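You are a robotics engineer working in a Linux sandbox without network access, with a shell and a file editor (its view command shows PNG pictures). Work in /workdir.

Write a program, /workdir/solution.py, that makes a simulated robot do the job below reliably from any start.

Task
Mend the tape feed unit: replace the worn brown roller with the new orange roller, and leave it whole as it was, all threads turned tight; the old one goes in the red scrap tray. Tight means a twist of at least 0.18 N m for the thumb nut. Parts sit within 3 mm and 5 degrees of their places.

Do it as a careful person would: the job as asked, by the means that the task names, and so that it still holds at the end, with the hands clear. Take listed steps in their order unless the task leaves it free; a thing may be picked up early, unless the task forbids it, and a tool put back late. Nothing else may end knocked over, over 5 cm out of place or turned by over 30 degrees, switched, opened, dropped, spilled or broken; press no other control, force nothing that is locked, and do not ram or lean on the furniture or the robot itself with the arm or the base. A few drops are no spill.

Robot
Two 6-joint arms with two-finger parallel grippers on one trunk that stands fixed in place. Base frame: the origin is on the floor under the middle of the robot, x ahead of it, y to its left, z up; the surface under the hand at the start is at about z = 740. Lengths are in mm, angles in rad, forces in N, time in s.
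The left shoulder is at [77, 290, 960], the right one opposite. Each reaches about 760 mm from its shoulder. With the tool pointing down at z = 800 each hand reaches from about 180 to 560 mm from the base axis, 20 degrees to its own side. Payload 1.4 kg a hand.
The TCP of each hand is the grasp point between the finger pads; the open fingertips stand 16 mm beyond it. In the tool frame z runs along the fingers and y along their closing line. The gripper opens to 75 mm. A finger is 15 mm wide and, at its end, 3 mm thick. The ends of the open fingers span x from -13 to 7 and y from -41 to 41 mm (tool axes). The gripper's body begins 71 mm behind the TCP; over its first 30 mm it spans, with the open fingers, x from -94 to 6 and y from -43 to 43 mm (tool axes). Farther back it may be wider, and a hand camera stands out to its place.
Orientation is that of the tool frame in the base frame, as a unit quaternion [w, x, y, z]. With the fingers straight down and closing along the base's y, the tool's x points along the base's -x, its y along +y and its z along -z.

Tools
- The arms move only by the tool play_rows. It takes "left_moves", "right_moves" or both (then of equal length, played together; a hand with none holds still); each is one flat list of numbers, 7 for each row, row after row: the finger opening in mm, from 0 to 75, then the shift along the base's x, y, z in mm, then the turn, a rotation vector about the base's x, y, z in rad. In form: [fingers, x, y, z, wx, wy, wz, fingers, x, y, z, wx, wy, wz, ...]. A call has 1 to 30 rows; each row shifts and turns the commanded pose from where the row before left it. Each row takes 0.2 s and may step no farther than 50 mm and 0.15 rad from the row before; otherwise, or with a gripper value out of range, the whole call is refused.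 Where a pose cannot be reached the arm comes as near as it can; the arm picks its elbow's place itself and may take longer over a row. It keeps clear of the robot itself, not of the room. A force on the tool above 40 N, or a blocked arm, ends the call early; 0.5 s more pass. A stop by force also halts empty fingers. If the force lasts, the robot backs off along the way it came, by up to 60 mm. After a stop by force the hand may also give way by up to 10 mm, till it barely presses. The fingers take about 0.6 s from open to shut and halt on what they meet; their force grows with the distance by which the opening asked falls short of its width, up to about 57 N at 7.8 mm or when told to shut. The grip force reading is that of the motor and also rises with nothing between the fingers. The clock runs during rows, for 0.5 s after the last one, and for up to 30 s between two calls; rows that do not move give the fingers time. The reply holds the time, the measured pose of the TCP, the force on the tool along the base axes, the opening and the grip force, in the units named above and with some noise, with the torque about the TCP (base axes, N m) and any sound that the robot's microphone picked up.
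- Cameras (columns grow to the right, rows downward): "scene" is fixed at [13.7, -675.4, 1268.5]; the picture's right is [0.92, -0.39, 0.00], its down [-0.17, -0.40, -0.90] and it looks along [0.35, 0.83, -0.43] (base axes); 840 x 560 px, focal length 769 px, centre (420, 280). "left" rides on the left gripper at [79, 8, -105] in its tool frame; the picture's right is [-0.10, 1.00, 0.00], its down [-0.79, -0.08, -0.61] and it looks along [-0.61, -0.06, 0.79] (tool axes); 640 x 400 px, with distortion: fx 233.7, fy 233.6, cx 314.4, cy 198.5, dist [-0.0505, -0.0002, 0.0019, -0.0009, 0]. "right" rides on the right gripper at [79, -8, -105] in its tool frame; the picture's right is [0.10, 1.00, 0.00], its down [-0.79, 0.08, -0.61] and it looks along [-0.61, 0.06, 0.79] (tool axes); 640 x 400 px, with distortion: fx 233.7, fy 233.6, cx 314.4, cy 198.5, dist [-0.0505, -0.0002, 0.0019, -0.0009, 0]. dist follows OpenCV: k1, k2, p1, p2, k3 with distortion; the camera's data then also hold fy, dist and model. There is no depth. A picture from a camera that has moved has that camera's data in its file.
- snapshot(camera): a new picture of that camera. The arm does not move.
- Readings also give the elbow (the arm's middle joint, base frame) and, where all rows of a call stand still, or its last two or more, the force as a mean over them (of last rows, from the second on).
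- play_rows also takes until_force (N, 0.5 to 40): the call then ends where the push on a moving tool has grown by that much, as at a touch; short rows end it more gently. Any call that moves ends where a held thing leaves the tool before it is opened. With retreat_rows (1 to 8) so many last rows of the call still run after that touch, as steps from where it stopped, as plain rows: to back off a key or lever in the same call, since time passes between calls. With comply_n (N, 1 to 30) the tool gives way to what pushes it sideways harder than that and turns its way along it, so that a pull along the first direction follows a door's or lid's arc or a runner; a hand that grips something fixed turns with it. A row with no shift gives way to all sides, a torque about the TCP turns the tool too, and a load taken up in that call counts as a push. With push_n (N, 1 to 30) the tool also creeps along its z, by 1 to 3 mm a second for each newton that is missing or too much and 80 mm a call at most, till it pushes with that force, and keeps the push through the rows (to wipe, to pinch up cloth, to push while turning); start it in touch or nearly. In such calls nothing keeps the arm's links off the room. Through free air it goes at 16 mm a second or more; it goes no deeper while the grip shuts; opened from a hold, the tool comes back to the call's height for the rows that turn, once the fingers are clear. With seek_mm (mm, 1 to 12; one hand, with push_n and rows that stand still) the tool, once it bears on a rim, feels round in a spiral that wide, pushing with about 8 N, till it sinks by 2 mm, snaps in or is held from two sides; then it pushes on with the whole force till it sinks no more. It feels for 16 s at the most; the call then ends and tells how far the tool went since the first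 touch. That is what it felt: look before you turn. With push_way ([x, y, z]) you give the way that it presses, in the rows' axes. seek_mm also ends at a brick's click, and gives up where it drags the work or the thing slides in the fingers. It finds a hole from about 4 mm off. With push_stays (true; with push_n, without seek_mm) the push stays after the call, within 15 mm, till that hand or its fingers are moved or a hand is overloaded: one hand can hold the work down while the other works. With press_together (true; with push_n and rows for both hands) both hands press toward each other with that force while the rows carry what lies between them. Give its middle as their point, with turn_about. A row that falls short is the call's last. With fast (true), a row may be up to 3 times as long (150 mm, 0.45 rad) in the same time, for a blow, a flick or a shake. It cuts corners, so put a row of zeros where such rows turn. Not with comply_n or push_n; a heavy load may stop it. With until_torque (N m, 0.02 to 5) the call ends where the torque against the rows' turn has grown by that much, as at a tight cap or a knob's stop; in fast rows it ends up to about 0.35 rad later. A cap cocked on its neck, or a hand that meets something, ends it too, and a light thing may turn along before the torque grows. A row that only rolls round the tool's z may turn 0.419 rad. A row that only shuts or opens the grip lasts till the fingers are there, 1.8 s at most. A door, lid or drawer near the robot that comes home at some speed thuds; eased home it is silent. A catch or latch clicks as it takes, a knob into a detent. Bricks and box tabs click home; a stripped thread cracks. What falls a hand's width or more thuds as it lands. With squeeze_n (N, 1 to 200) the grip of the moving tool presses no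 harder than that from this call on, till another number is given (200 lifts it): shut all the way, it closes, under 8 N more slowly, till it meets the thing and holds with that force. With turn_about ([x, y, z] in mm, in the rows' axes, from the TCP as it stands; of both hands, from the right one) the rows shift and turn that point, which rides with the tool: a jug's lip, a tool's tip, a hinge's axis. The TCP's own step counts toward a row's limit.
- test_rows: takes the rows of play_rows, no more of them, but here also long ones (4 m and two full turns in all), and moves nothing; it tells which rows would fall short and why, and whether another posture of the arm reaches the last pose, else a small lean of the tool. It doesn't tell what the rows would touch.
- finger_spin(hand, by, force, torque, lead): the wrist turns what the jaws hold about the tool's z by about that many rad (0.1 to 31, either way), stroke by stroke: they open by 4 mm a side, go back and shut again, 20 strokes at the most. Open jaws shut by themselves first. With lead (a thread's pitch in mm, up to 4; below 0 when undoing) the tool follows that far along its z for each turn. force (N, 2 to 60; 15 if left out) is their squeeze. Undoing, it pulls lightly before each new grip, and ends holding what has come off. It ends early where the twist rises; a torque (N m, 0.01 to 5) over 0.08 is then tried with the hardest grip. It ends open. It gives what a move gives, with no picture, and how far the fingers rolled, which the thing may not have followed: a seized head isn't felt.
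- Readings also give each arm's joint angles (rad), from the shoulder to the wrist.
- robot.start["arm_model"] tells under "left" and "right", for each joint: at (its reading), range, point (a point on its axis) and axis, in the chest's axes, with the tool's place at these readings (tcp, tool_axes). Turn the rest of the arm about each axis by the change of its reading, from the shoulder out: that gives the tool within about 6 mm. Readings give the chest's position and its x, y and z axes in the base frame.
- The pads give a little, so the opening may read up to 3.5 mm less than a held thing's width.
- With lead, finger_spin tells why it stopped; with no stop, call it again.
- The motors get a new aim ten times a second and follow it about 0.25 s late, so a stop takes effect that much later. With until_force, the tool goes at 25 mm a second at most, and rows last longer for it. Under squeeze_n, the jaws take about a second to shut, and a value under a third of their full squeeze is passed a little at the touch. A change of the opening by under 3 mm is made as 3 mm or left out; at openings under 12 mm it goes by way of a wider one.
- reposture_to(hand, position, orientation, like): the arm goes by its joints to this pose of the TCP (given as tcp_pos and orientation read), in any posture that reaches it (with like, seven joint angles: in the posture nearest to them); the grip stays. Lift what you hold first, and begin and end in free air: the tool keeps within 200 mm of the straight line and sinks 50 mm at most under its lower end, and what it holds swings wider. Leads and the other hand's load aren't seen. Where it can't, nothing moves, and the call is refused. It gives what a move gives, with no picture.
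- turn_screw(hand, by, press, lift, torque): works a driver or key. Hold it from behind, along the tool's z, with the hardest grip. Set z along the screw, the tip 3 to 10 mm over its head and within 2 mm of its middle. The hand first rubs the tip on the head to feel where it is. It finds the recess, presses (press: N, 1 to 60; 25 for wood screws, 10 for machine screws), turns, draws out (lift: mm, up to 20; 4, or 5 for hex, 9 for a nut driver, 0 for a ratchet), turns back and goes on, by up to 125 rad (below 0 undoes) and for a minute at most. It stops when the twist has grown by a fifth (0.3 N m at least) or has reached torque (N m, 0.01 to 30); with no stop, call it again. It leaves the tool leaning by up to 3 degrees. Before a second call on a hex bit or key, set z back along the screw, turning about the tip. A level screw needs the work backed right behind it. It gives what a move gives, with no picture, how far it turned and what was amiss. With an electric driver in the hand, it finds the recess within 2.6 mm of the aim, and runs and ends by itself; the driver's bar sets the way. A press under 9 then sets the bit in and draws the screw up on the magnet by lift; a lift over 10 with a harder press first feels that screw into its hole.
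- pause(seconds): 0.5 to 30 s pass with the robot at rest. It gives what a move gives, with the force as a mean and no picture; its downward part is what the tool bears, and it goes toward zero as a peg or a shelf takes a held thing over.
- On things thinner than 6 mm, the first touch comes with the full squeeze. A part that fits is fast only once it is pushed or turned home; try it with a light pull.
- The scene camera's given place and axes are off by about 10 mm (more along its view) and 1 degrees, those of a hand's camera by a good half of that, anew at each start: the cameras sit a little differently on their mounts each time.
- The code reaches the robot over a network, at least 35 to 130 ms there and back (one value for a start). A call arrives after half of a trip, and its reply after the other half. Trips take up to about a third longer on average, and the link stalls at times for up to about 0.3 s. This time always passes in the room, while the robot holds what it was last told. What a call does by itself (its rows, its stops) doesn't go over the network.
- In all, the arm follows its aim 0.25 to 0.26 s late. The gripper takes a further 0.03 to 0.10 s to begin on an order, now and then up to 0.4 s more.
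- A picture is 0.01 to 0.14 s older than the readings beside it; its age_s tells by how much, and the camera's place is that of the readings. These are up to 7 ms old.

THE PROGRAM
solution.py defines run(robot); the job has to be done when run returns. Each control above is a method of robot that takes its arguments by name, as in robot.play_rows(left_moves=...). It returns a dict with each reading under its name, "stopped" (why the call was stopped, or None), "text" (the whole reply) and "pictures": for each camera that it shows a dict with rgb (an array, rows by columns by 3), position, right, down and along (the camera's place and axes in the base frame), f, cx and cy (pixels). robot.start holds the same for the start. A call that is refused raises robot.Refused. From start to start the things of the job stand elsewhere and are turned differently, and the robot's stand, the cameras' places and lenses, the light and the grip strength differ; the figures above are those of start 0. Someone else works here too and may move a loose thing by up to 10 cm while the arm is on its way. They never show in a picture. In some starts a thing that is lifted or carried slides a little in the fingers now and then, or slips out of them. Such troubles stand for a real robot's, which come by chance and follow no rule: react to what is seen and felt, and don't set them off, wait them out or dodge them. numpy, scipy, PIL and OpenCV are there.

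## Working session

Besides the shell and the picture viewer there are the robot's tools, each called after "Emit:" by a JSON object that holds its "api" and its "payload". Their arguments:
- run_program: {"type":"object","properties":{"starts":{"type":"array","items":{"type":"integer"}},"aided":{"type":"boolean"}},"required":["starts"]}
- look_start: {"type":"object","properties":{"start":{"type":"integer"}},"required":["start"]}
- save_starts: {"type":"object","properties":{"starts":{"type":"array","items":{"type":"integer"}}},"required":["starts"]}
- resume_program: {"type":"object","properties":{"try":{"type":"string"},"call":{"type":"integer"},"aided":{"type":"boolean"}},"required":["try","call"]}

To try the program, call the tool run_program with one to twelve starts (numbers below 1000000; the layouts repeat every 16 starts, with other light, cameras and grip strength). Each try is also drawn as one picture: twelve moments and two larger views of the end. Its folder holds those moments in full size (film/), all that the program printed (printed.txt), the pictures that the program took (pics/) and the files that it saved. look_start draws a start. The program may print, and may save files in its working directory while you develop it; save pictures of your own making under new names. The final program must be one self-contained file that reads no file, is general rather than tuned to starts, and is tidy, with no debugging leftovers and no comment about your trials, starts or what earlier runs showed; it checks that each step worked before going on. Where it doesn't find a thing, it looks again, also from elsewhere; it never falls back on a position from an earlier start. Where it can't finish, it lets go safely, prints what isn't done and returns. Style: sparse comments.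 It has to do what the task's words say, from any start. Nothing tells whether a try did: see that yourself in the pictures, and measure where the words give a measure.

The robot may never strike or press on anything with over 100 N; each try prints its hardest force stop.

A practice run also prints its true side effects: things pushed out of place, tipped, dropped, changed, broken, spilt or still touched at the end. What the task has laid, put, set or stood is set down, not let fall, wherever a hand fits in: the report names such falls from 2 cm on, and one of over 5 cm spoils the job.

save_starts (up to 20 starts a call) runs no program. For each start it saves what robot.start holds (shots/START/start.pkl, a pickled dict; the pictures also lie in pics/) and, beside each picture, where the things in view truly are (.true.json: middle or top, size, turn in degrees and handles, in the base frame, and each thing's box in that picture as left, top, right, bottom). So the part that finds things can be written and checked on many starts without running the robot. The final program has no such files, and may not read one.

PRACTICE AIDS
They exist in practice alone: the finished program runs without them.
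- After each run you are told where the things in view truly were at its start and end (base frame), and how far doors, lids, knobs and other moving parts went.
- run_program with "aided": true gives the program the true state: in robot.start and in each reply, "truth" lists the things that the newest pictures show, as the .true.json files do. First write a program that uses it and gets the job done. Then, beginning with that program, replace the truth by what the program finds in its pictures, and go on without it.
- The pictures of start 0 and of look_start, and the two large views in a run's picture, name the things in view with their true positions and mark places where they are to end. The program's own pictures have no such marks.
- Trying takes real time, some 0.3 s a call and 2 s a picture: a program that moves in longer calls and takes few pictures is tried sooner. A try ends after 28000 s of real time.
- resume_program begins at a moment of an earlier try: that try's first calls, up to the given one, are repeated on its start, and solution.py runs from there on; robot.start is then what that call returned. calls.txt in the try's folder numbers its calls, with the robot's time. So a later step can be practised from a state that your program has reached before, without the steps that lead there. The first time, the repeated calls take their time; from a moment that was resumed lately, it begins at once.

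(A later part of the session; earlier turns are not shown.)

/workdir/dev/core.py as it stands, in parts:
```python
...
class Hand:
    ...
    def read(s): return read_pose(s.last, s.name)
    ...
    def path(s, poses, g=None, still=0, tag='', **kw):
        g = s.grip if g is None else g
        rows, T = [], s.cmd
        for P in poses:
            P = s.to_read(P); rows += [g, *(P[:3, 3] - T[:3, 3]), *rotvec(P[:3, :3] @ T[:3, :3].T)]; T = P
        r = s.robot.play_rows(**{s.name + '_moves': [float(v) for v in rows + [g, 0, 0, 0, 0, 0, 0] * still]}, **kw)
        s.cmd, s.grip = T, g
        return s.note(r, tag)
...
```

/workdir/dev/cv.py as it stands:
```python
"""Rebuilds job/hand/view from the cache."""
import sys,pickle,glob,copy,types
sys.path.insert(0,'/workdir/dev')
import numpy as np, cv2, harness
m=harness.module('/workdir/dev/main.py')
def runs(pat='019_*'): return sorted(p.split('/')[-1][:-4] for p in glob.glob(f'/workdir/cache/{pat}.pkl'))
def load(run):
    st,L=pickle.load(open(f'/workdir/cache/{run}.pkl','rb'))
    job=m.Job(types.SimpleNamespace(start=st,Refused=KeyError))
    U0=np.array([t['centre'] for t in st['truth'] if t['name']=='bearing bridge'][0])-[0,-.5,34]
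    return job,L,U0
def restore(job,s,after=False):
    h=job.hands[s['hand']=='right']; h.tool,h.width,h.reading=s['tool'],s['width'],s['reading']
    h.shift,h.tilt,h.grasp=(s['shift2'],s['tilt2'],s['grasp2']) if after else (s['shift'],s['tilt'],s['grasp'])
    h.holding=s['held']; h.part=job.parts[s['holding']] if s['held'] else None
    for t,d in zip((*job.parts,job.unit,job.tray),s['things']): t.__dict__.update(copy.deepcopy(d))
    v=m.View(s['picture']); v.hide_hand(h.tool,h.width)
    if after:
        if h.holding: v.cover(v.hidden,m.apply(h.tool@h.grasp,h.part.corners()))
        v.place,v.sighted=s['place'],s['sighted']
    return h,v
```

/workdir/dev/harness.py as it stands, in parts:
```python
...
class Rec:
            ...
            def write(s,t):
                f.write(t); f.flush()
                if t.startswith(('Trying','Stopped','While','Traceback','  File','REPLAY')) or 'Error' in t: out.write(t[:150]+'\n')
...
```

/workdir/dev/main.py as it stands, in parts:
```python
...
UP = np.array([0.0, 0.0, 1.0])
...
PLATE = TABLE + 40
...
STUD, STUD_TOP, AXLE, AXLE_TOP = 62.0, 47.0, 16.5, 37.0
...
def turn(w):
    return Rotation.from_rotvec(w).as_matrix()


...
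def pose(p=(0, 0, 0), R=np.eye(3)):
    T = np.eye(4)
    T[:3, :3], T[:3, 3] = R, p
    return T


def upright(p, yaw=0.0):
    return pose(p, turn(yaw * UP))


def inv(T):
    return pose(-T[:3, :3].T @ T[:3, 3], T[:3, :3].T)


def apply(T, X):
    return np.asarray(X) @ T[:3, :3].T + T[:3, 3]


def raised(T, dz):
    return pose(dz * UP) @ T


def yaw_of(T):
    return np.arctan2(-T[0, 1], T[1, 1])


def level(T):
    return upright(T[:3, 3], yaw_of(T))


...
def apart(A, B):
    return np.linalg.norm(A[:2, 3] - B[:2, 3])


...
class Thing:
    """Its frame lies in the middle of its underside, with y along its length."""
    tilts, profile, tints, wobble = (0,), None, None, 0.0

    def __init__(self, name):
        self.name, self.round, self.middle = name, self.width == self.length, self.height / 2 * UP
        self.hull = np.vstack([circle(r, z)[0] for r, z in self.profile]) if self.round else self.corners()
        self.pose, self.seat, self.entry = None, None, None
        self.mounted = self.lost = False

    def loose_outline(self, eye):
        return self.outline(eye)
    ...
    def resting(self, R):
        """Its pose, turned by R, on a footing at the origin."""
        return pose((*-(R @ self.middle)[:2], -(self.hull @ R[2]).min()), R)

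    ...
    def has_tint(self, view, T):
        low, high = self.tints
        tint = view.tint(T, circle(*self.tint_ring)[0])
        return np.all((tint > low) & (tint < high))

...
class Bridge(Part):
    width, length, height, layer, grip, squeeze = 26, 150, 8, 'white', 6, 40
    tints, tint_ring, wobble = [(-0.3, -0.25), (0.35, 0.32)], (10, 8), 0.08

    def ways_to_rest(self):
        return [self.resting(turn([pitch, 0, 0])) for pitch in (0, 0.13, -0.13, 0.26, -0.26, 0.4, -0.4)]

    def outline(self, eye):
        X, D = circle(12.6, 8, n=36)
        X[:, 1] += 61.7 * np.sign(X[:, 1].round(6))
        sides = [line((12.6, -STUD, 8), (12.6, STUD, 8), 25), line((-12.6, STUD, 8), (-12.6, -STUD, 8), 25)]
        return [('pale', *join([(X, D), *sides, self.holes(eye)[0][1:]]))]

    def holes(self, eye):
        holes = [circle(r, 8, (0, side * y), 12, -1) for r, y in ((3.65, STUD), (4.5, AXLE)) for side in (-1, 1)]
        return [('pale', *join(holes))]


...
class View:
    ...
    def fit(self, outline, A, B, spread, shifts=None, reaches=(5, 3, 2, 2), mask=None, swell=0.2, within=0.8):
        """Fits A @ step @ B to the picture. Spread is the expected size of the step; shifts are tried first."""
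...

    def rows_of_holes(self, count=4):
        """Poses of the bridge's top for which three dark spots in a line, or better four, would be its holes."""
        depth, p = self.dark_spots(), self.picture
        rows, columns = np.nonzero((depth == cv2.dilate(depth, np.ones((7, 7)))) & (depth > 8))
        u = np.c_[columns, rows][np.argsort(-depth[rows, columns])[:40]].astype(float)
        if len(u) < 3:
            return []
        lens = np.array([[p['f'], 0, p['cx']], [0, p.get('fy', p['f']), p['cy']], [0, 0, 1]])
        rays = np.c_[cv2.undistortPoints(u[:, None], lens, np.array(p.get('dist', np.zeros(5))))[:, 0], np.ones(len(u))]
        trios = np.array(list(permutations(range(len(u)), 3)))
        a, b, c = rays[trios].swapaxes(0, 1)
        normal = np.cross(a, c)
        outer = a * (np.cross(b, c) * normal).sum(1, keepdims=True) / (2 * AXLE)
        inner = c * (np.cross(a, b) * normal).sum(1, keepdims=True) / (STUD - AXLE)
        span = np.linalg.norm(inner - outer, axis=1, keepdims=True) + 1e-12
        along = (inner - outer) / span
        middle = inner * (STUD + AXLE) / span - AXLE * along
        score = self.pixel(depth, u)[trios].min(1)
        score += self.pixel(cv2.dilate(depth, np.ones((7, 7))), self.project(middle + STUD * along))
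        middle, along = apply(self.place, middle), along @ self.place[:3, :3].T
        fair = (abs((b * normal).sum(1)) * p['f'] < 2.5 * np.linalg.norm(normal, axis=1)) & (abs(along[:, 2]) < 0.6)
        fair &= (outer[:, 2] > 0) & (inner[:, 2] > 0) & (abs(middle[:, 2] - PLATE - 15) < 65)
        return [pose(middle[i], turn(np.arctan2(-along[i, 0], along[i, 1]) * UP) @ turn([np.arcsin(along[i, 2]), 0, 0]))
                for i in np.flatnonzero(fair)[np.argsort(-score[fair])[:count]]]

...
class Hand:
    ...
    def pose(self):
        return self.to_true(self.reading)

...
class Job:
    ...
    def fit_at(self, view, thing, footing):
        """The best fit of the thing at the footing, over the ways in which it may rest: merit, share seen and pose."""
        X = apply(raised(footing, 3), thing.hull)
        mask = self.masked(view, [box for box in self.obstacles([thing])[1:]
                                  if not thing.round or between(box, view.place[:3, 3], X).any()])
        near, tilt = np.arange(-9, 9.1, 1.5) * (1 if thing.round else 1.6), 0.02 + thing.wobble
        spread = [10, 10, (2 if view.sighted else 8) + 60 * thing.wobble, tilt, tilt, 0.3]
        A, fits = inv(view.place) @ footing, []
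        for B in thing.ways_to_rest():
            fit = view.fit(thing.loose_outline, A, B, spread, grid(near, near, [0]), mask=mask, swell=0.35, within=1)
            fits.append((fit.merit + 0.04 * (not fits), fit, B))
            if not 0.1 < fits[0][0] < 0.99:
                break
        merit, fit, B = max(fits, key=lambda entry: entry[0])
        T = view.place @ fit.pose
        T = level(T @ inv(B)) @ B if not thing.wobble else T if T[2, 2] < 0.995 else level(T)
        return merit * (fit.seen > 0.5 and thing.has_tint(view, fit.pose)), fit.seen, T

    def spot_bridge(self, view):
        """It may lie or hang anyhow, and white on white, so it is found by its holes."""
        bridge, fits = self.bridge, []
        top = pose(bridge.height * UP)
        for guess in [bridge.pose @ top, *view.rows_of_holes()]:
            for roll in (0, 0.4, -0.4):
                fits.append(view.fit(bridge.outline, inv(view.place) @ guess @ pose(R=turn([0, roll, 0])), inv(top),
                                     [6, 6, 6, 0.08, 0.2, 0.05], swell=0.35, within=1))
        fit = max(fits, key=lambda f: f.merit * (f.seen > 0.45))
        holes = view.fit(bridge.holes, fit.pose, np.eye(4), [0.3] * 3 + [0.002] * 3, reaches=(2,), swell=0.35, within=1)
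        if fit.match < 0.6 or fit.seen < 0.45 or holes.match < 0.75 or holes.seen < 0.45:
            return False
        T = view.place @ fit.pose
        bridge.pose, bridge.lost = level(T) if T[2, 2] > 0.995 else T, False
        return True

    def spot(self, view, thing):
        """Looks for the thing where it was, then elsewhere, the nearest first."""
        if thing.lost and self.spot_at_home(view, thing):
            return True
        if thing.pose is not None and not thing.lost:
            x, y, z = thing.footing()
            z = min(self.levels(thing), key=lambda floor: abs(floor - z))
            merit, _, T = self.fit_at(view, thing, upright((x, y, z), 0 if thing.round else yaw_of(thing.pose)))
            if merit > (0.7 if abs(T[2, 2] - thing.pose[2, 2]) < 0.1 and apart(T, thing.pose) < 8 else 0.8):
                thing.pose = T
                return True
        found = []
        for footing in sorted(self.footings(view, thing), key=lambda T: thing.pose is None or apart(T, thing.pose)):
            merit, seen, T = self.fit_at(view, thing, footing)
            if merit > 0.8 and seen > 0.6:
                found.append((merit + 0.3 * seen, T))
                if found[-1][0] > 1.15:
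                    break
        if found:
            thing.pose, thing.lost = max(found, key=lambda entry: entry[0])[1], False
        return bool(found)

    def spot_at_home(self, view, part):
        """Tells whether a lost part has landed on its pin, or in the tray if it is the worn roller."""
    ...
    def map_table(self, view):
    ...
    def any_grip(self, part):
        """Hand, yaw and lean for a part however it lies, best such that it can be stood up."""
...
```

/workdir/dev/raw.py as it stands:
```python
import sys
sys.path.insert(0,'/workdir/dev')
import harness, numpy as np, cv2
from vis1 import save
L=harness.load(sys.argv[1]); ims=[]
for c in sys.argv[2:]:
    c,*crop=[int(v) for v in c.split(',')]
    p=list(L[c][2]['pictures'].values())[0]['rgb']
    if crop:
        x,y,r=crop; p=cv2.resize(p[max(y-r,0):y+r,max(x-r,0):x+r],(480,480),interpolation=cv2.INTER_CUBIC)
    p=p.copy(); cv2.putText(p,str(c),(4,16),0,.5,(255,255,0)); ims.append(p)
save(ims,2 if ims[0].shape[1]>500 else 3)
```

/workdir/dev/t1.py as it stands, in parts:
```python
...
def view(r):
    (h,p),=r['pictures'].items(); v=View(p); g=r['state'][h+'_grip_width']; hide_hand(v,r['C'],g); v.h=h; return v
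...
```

View /workdir/view/a.png

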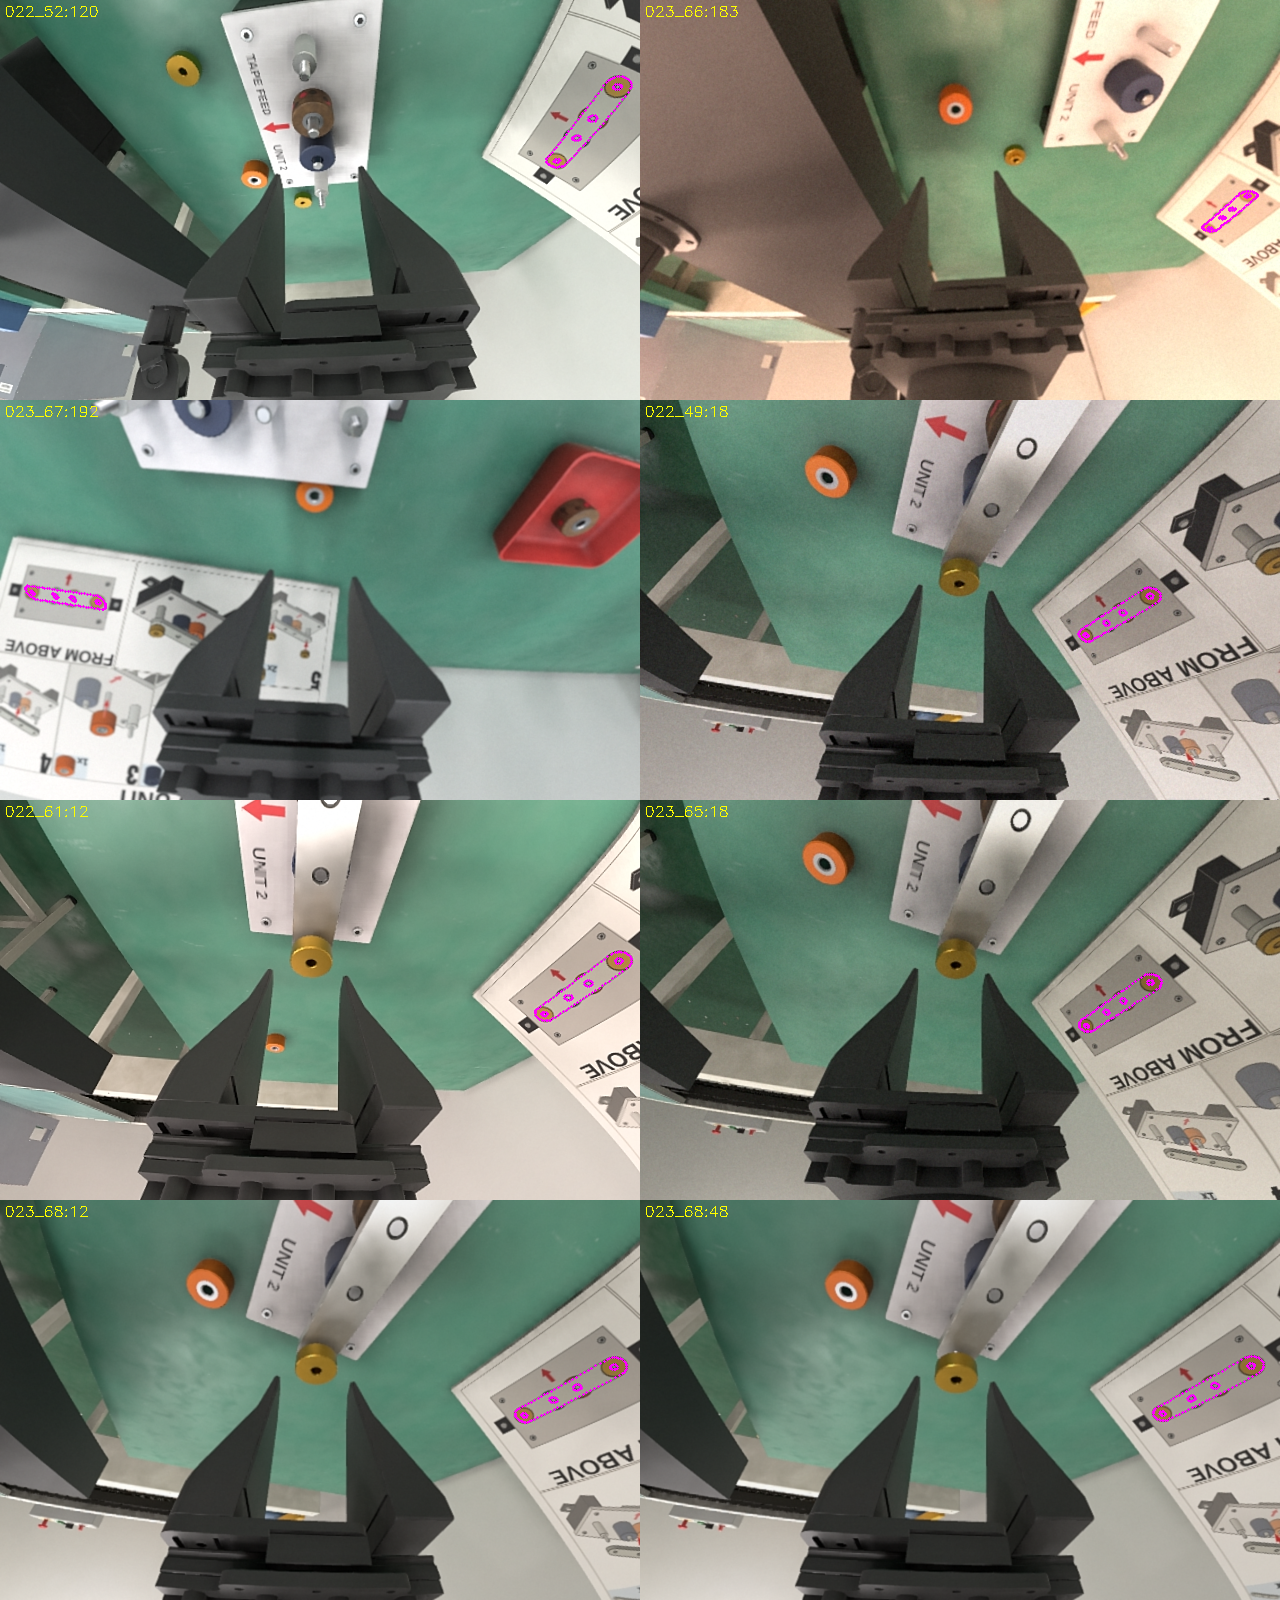

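```bash
cd /workdir/dev; cp main.py main_023b.py; python - <<'E'
s=open('main.py').read()
def rep(a,b,n=1):
    global s
    assert s.count(a)==n,(s.count(a),a)
    s=s.replace(a,b)
rep("    tilts, profile, tints, wobble = (0,), None, None, 0.0\n","    tilts, profile, tints = (0,), None, None\n")
rep("""    tints, tint_ring, wobble = [(-0.3, -0.25), (0.35, 0.32)], (10, 8), 0.08

    def ways_to_rest(self):
        return [self.resting(turn([pitch, 0, 0])) for pitch in (0, 0.13, -0.13, 0.26, -0.26, 0.4, -0.4)]
""","""    tints, tint_ring = [(-0.3, -0.25), (0.35, 0.32)], (10, 8)
""")
rep("""        near, tilt = np.arange(-9, 9.1, 1.5) * (1 if thing.round else 1.6), 0.02 + thing.wobble
        spread = [10, 10, (2 if view.sighted else 8) + 60 * thing.wobble, tilt, tilt, 0.3]
""","""        near = np.arange(-9, 9.1, 1.5) * (1 if thing.round else 1.6)
        spread = [10, 10, 2 if view.sighted else 8, 0.02, 0.02, 0.3]
""")
rep("""        T = view.place @ fit.pose
        T = level(T @ inv(B)) @ B if not thing.wobble else T if T[2, 2] < 0.995 else level(T)
        return merit * (fit.seen > 0.5 and thing.has_tint(view, fit.pose)), fit.seen, T
""","""        return merit * thing.has_tint(view, fit.pose), fit.seen, level(view.place @ fit.pose @ inv(B)) @ B
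""")
rep("""        bridge, fits = self.bridge, []
        top = pose(bridge.height * UP)
        for guess in [bridge.pose @ top, *view.rows_of_holes()]:
""","""        bridge, fits = self.bridge, []
        top = pose(bridge.height * UP)
        for guess in [bridge.pose @ top, *view.rows_of_holes(bridge.pose)]:
""")
rep("""        T = view.place @ fit.pose
        bridge.pose, bridge.lost = level(T) if T[2, 2] > 0.995 else T, False
        return True

    def spot(self, view, thing):
        \"\"\"Looks for the thing where it was, then elsewhere, the nearest first.\"\"\"
        if thing.lost and self.spot_at_home(view, thing):
            return True
""","""        T = view.place @ fit.pose
        ends = apply(inv(bridge.seat) @ T, [(0, -STUD, 0), (0, STUD, 0)])
        bridge.pose, bridge.lost = level(T) if T[2, 2] > 0.995 else T, False
        if abs(abs(ends[:, :2]) - [0, STUD]).max() < 2.5 and abs(ends[:, 2] - 4).max() < 8:
            bridge.pose, bridge.mounted = raised(bridge.seat, ends[:, 2].mean()), True
        return True

    def spot(self, view, thing):
        \"\"\"Looks for the thing where it was, then elsewhere, the nearest first.\"\"\"
        if thing is self.bridge:
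            return self.spot_bridge(view) or thing.lost and self.spot_at_home(view, thing)
        if thing.lost and self.spot_at_home(view, thing):
            return True
""")
rep("""            merit, _, T = self.fit_at(view, thing, upright((x, y, z), 0 if thing.round else yaw_of(thing.pose)))
            if merit > (0.7 if abs(T[2, 2] - thing.pose[2, 2]) < 0.1 and apart(T, thing.pose) < 8 else 0.8):
""","""            merit, seen, T = self.fit_at(view, thing, upright((x, y, z), 0 if thing.round else yaw_of(thing.pose)))
            same = abs(T[2, 2] - thing.pose[2, 2]) < 0.1 and apart(T, thing.pose) < 8
            if merit > (0.7 if same and seen > 0.5 else 0.8) and seen > (0.3 if same else 0.5):
""")
rep("def rows_of_holes(self, count=4):","def rows_of_holes(self, near, count=4):")
rep("""        fair &= (outer[:, 2] > 0) & (inner[:, 2] > 0) & (abs(middle[:, 2] - PLATE - 15) < 65)
""","""        fair &= (outer[:, 2] > 0) & (inner[:, 2] > 0) & (abs(middle[:, 2] - PLATE - 15) < 65)
        fair &= np.linalg.norm(middle[:, :2] - near[:2, 3], axis=1) < 240  # the leaflet shows a bridge too
""")
open('main.py','w').write(s)
E
cat > t38.py <<'E'
import sys,time; sys.path.insert(0,'/workdir/dev')
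from cv import *
np.set_printoptions(precision=1,suppress=True,linewidth=200)
for r in sys.argv[1:]:
    run=runs(r[:3]+'*start'+r[4:])[0]
    job,L,U0=load(run); b=job.bridge
    for s in L:
        h,v=restore(job,s,True)
        if job.unit.pose is None: continue
        job.map_table(v) if s['n']<12 else None
        if not b.lost or h.holding: continue
        t=[t for t in s['truth'] if t['name']=='bearing bridge']
        if not t: continue
        t=t[0]; c=np.array(t['centre'])-U0
        ok=job.spot(v,b); T=m.inv(job.unit.pose)@b.pose
        g=None
        if ok and not b.mounted:
            try: g=job.any_grip(b); g=(g[0].name,np.degrees(g[1]).round(),np.degrees(g[2]).round())
            except m.Setback: g='none'
        print(r,s['n'],ok,b.mounted,'true',c,t['tilt'],t.get('turn'),'err',m.apply(T,b.middle)-c,'yaw',np.degrees(m.yaw_of(T)).round(),'tilt',np.degrees(np.arccos(min(1,T[2,2]))).round(),g)
E
python t38.py 023_{63..74} 2>&1 | cut -c1-200 | head -70
```

```text
Traceback (most recent call last):
  File "/workdir/dev/t38.py", line 5, in <module>
    run=runs(r[:3]+'*start'+r[4:])[0]
        ~~~~~~~~~~~~~~~~~~~~~~~~~~^^^
IndexError: list index out of range
```

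```bash
cd /workdir/dev; ls ../runs | grep ^023 | tr '\n' ' '; ls ../cache | grep ^023 | tr '\n' ' '; python t38.py $(ls ../cache | grep '^023.*pkl' | sed 's/_start/_/; s/.pkl//') 2>&1 | cut -c1-200 | head -70
```

```text
023_start64 023_start65 023_start66 023_start67 023_start68 023_start69 023_start70 023_start71 023_start72 023_start73 023_start74 023_start76 023_start64.pkl 023_start65.pkl 023_start66.pkl 023_start67.pkl 023_start68.pkl 023_start69.pkl 023_start70.pkl 023_start71.pkl 023_start72.pkl 023_start73.pkl 023_start74.pkl 023_start76.pkl 023_64 203 True True true [ 0.  -0.5 34. ] 0 None err [0.  0.5 0.1] yaw -0.0 tilt 0.0 None
023_65 224 True False true [-1.  -0.5 45. ] 32 None err [-0.3  1.   0.8] yaw 180.0 tilt 32.0 none
023_65 226 True True true [-1.  -0.5 45. ] 32 None err [1.  0.5 0.6] yaw -0.0 tilt 0.0 None
023_65 228 True False true [-1.  -0.5 45. ] 32 None err [-0.2  1.2  1.2] yaw 180.0 tilt 32.0 none
023_65 230 True True true [-1.  -0.5 45. ] 32 None err [1.  0.5 0.3] yaw -0.0 tilt 0.0 None
023_65 240 True False true [-38.    0.5   4. ] 180 None err [1.3 2.4 0. ] yaw -163.0 tilt 0.0 none
023_65 242 True False true [-38.    0.5   4. ] 180 None err [ 0.5  0.6 -0.2] yaw -163.0 tilt 0.0 none
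023_65 244 True False true [-38.    0.5   4. ] 180 None err [1.  1.6 1.1] yaw 17.0 tilt 0.0 none
023_65 246 True False true [-38.    0.5   4. ] 180 None err [0.1 1.2 0.7] yaw -163.0 tilt 0.0 none
023_65 248 True False true [-38.    0.5   4. ] 180 None err [-1.4 -5.7 -3.6] yaw -164.0 tilt 0.0 none
023_65 250 True False true [-38.    0.5   4. ] 180 None err [ 10.6 -40.  -37.5] yaw 15.0 tilt 6.0 none
023_65 252 True False true [-38.    0.5   4. ] 180 None err [ 27.9 -27.7 -37.7] yaw 11.0 tilt 10.0 none
023_65 254 True False true [-38.    0.5   4. ] 180 None err [  3.1  -8.3 -11.6] yaw -163.0 tilt 0.0 none
023_65 256 True False true [-38.    0.5   4. ] 180 None err [ -0.4  -7.4 -13.8] yaw -163.0 tilt 0.0 none
023_65 258 True False true [-38.    0.5   4. ] 180 None err [ 4.8 -4.5 -4.2] yaw -163.0 tilt 0.0 none
023_65 260 False False true [-38.    0.5   4. ] 180 None err [32.5  0.1 53.1] yaw -180.0 tilt 2.0 None
023_65 263 True False true [-38.    0.5   4. ] 180 None err [ 0.5  0.5 -0.1] yaw -163.0 tilt 0.0 none
023_65 265 True False true [-38.    0.5   4. ] 180 None err [-3.  -0.3 -1.8] yaw 17.0 tilt 0.0 none
023_65 267 True False true [-38.    0.5   4. ] 180 None err [ 1.   1.  -0.8] yaw 17.0 tilt 0.0 none
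023_65 269 True False true [-38.    0.5   4. ] 180 None err [  3.    7.  -11.6] yaw -160.0 tilt 0.0 none
023_65 271 False False true [-38.    0.5   4. ] 180 None err [32.5  0.1 53.1] yaw -180.0 tilt 2.0 None
023_65 273 True False true [-38.    0.5   4. ] 180 None err [-25.7 -21.4  24.5] yaw -172.0 tilt 9.0 ('right', 98.0, -15.0)
023_65 275 False False true [-38.    0.5   4. ] 180 None err [32.5  0.1 53.1] yaw -180.0 tilt 2.0 None
023_65 277 False False true [-38.    0.5   4. ] 180 None err [32.5  0.1 53.1] yaw -180.0 tilt 2.0 None
023_65 279 True False true [-38.    0.5   4. ] 180 None err [ 0.8  1.1 -0.9] yaw -163.0 tilt 0.0 none
023_66 244 True False true [-62.  195.5 -36. ] 0 None err [ 4.3  9.  -0.7] yaw 179.0 tilt 0.0 ('left', 89.0, -15.0)
023_66 251 True False true [-62.  195.5 -36. ] 0 None err [ 4.8  9.7 -1.5] yaw -0.0 tilt 0.0 ('left', 90.0, -15.0)
023_66 280 True True true [ 0.  -0.5 34. ] 0 None err [ 0.   0.5 -0.2] yaw -0.0 tilt 0.0 None
023_66 282 True True true [ 0.  -0.5 34. ] 0 None err [0.  0.5 1.4] yaw -0.0 tilt 0.0 None
023_66 284 True True true [ 0.  -0.5 34. ] 0 None err [0.  0.5 1.4] yaw -0.0 tilt 0.0 None
023_68 236 True False true [-119.    62.5  -36. ] 0 None err [-0.8 -0.2 -1.4] yaw 8.0 tilt 0.0 ('left', -82.0, -15.0)
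023_68 252 True False true [-36.   -0.5   4. ] 0 None err [ 0.9  1.5 -1.4] yaw 2.0 tilt 0.0 none
023_68 254 True False true [-36.   -0.5   4. ] 0 None err [ 1.  -0.  -0.8] yaw 2.0 tilt 0.0 none
023_68 256 True False true [-36.   -0.5   4. ] 0 None err [ 0.9 -1.7 -3. ] yaw 2.0 tilt 0.0 none
023_68 258 True False true [-36.   -0.5   4. ] 0 None err [ 4.2 -3.2 -4.7] yaw -179.0 tilt 0.0 none
023_68 260 True False true [-36.   -0.5   4. ] 0 None err [ 1.4  0.4 -0.8] yaw 3.0 tilt 0.0 none
023_68 262 True False true [-36.   -0.5   4. ] 0 None err [ 0.6 -0.5 -0.7] yaw -178.0 tilt 0.0 none
023_68 264 True False true [-36.   -0.5   4. ] 0 None err [ 16.6 -25.4 -25.4] yaw -179.0 tilt 0.0 none
023_68 266 True False true [-36.   -0.5   4. ] 0 None err [ 13.3 -12.9 -21.4] yaw 179.0 tilt 7.0 none
023_68 268 True False true [-36.   -0.5   4. ] 0 None err [-0.6 -6.4 -9.5] yaw 2.0 tilt 0.0 none
023_68 270 False False true [-36.   -0.5   4. ] 0 None err [ 9.2  1.1 78.2] yaw -0.0 tilt 0.0 None
023_68 272 True False true [-36.   -0.5   4. ] 0 None err [ 2.6 -1.5 -7.5] yaw 1.0 tilt 0.0 none
023_68 274 False False true [-36.   -0.5   4. ] 0 None err [ 9.2  1.1 78.2] yaw -0.0 tilt 0.0 None
023_68 277 True False true [-36.   -0.5   4. ] 0 None err [ 0.9 -0.2 -0.5] yaw -178.0 tilt 0.0 none
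023_68 279 True False true [-36.   -0.5   4. ] 0 None err [ 0.1  0.4 -0.8] yaw 2.0 tilt 0.0 none
023_68 281 True False true [-36.   -0.5   4. ] 0 None err [-5.9  0.6 -2.1] yaw 1.0 tilt 0.0 none
023_68 283 True False true [-36.   -0.5   4. ] 0 None err [ 2.4  1.8 -2.6] yaw -177.0 tilt 0.0 none
023_68 285 True False true [-36.   -0.5   4. ] 0 None err [ 0.9  1.4 -2.3] yaw -178.0 tilt 0.0 none
023_68 287 False False true [-36.   -0.5   4. ] 0 None err [ 9.2  1.1 78.2] yaw -0.0 tilt 0.0 None
023_68 289 True False true [-36.   -0.5   4. ] 0 None err [ 12.7   6.8 -15.4] yaw 5.0 tilt 0.0 none
023_68 291 True False true [-36.   -0.5   4. ] 0 None err [  5.2 -29.4  32. ] yaw -178.0 tilt 20.0 none
023_68 293 False False true [-36.   -0.5   4. ] 0 None err [ 9.2  1.1 78.2] yaw -0.0 tilt 0.0 None
023_68 295 True False true [-36.   -0.5   4. ] 0 None err [ 0.5  0.4 -0.6] yaw 2.0 tilt 0.0 none
023_69 112 True False true [-43.  189.5 -36. ] 0 None err [-7.6  4.3  3.3] yaw -180.0 tilt 0.0 ('left', -90.0, -15.0)
023_69 226 True False true [-79.   37.5 -36. ] 0 None err [ 0.5 -0.8 -1.8] yaw -172.0 tilt 0.0 none
023_71 115 True False true [-101.   -88.5  -36. ] 0 None err [-4.9  0.1  1.7] yaw 179.0 tilt 0.0 ('right', 89.0, -15.0)
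023_73 110 True False true [-58.  196.5 -36. ] 0 None err [-1.4  0.1 -2.3] yaw 180.0 tilt 0.0 ('left', -90.0, -15.0)
023_74 185 True False true [-136.   -22.5  -36. ] 0 None err [ 0.7  0.3 -0.5] yaw -0.0 tilt 0.0 ('right', 90.0, -15.0)
023_74 201 True False true [-74.    1.5 -36. ] 0 None err [-0.1  0.4 -0.2] yaw 10.0 tilt 0.0 none
023_76 124 True False true [-165.   -44.5  -36. ] 0 None err [ 1.4  1.1 -1.2] yaw 180.0 tilt 0.0 ('right', 90.0, -15.0)
```

```bash
cd /workdir/runs/023_start65; grep -n -E '^#(21[6-9]|22[0-9]|23[0-9]|240) |Trying|Done' details.txt | sed -n '1,200p' | awk -F'#' '{print}' | tail -48 | cut -c1-230; cd /workdir/dev; python raw.py 023_start65 224,320,150,150 230,320,150,150 233,320,150,150
```

```text
17:Done: find the unit, the new roller and the tray.
55:Trying FORCED DROP of thumb nut at [ -60. -136.   31.] #50
58:Trying again: the thumb nut slipped out of the fingers.
64:Done: take the first thumb nut off.
110:Done: take the second thumb nut off.
132:Done: take the bridge off.
135:Done: tell which roller is the worn one.
145:Trying FORCED DROP of worn roller at [ 13. 113.  71.] #129
148:Trying again: the worn roller slipped out of the fingers.
173:Trying FORCED DROP of worn roller at [ 48. 171.  70.] #147
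176:Trying again: the worn roller slipped out of the fingers.
211:Done: put the worn roller in the scrap tray.
247:Done: put the orange roller on.
259:#216 look offers<put_on brid 0.93(0.88)/0.80 unit 0.98(0.97)/0.50 sighted True shift [ 3.5 -1.5  0.6] [-0.3  1.3  1.6] grasp [-0.3  0.1  2.2] [-0.2  0.4  0. ] load [-85.7   3.8  77.6] -179.6 err [0.2 1.3 1.6] tilt 1/0
260:#217 336.0 l move<travel pad [467.1   9.  864.7] yaw -89 F [-6.7  3.9 -1.5] tq 0.07 g 25.8  
261:#218 look look_at_unit<offers<put_on brid 0.87(0.83)/0.80 unit 1.00(0.99)/0.41 sighted True shift [ 1.4 -2.6  0.1] [-0.2  0.8  1.6] grasp [-0.5  0.   2.5] [-0.3  0.3  0. ] load [-1.7  1.4 75.7] -179.4 err [-0.8 -0.1  0.7] tilt
262:#219 337.4 l move<line_up pad [467.8   7.9 853.8] yaw -90 F [-1.  -0.7  0.3] tq 0.04 g 25.8  
263:Trying FORCED DROP of bridge at [ 1.  0. 66.] #219
264:#220 338.4 l move<line_up pad [467.6   7.6 853.6] yaw -90 F [-5.   3.8 -1.3] tq 0.01 g 32.6  
265:#221 340.3 l move<line_up pad [467.    7.3 851.8] yaw -90 F [ 4.  -2.7 -0.2] tq 0.02 g 0.0  
266:Trying again: the bridge slipped out of the fingers.
267:#222 342.1 l release<recover pad [466.9   7.1 851.6] yaw -90 F [-0.4  0.9 -1.3] tq 0.04 g 41.3  
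268:#223 342.9 l move<recover pad [467.8   6.  866.1] yaw -90 F [-7.   4.4 -1.6] tq 0.01 g 41.3  
269:#224 look find<recover unit 1.00(1.00)/0.52 sighted True shift [ 2.3 -2.3 -0. ] [-0.5  1.   1.6]
272:#225 348.0 l move<travel pad [466.8   6.4 919.1] yaw -0 F [10.5 -6.9  1. ] tq 0.03 g 41.3  
273:#226 look find<recover unit 0.97(0.96)/0.96 sighted True shift [ 0.3 -0.7 -1.8] [-1.   0.9  1.5]
276:#227 353.0 l move<travel pad [468.4   6.2 920.9] yaw -74 F [-5.4  3.8 -2.3] tq 0.05 g 41.3  
277:#228 look find<recover unit 1.00(0.99)/0.59 sighted True shift [ 0.9 -2.9 -0.2] [-0.7  1.   1.4]
280:#229 357.7 l move<travel pad [405.3 135.6 919. ] yaw -1 F [ 7.1 -2.8  1. ] tq -0.03 g 41.3  
281:#230 look find<recover unit 0.94(0.92)/1.00 sighted True shift [ 2.5 -0.1 -0.1] [-1.8  1.2  1. ]
284:#231 361.1 l move<travel pad [469.    6.3 867.6] yaw -90 F [-7.5  4.8 -1.7] tq 0.01 g 41.3  
285:#232 look look_at_unit<reach_in<pick unit 1.00(0.96)/0.51 sighted True shift [ 3.2 -1.3 -0.6] [-0.5  1.1  1.7]
286:#233 362.1 l move<reach_in pad [467.5   7.1 846.1] yaw -90 F [ 8.3 -5.6  0.6] tq 0.04 g 41.3  
287:#234 look look_at_unit<reach_in<pick unit 0.99(0.98)/0.49 sighted True shift [ 3.6 -2.3 -1.1] [-0.3  1.4  1.6]
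288:#235 363.7 l move<reach_in pad [468.1   6.5 829.9] yaw -90 F [ 0.  -0.2  1.4] tq 0.03 g 41.3  
289:#236 365.1 l shut<pick pad [467.3   6.  828.4] yaw -90 F [ 1.7 -0.6  1.6] tq 0.07 g 25.3  
290:#237 366.9 l pull<pick pad [461.5   7.2 839.1] yaw -90 F [-0.4 -0.9  0.9] tq 0.01 g 7.5 stopped in row 3 (left hand): the held thing left the tool; the commanded pose is now the measured one 
291:Trying again: the bridge slipped out of the fingers.
292:#238 367.9 l release<recover pad [462.5   7.1 838.8] yaw -90 F [-5.9  2.9 -0.3] tq 0.01 g 40.5  
293:#239 368.9 l move<recover pad [463.3   6.7 862.6] yaw -90 F [-1.9  0.  -3.7] tq 0.03 g 40.5  
294:#240 look find<recover unit 0.64(0.63)/0.53 unit 0.64(0.63)/0.53 sighted False shift [ 3.6 -2.3 -1.1] [-0.3  1.4  1.6]Traceback (most recent call last):
  File "/workdir/dev/raw.py", line 8, in <module>
    p=list(L[c][2]['pictures'].values())[0]['rgb']
      ~~~~~~~~~~~~~~~~~~~~~~~~~~~~~~~~~~^^^
IndexError: list index out of range
```

```bash
cd /workdir/dev; python raw.py 023_start65 224,320,130,130 230,320,130,130 234,320,130,130 240,320,130,130 242,320,130,130 244,320,130,130
```

```text
(no output)
```

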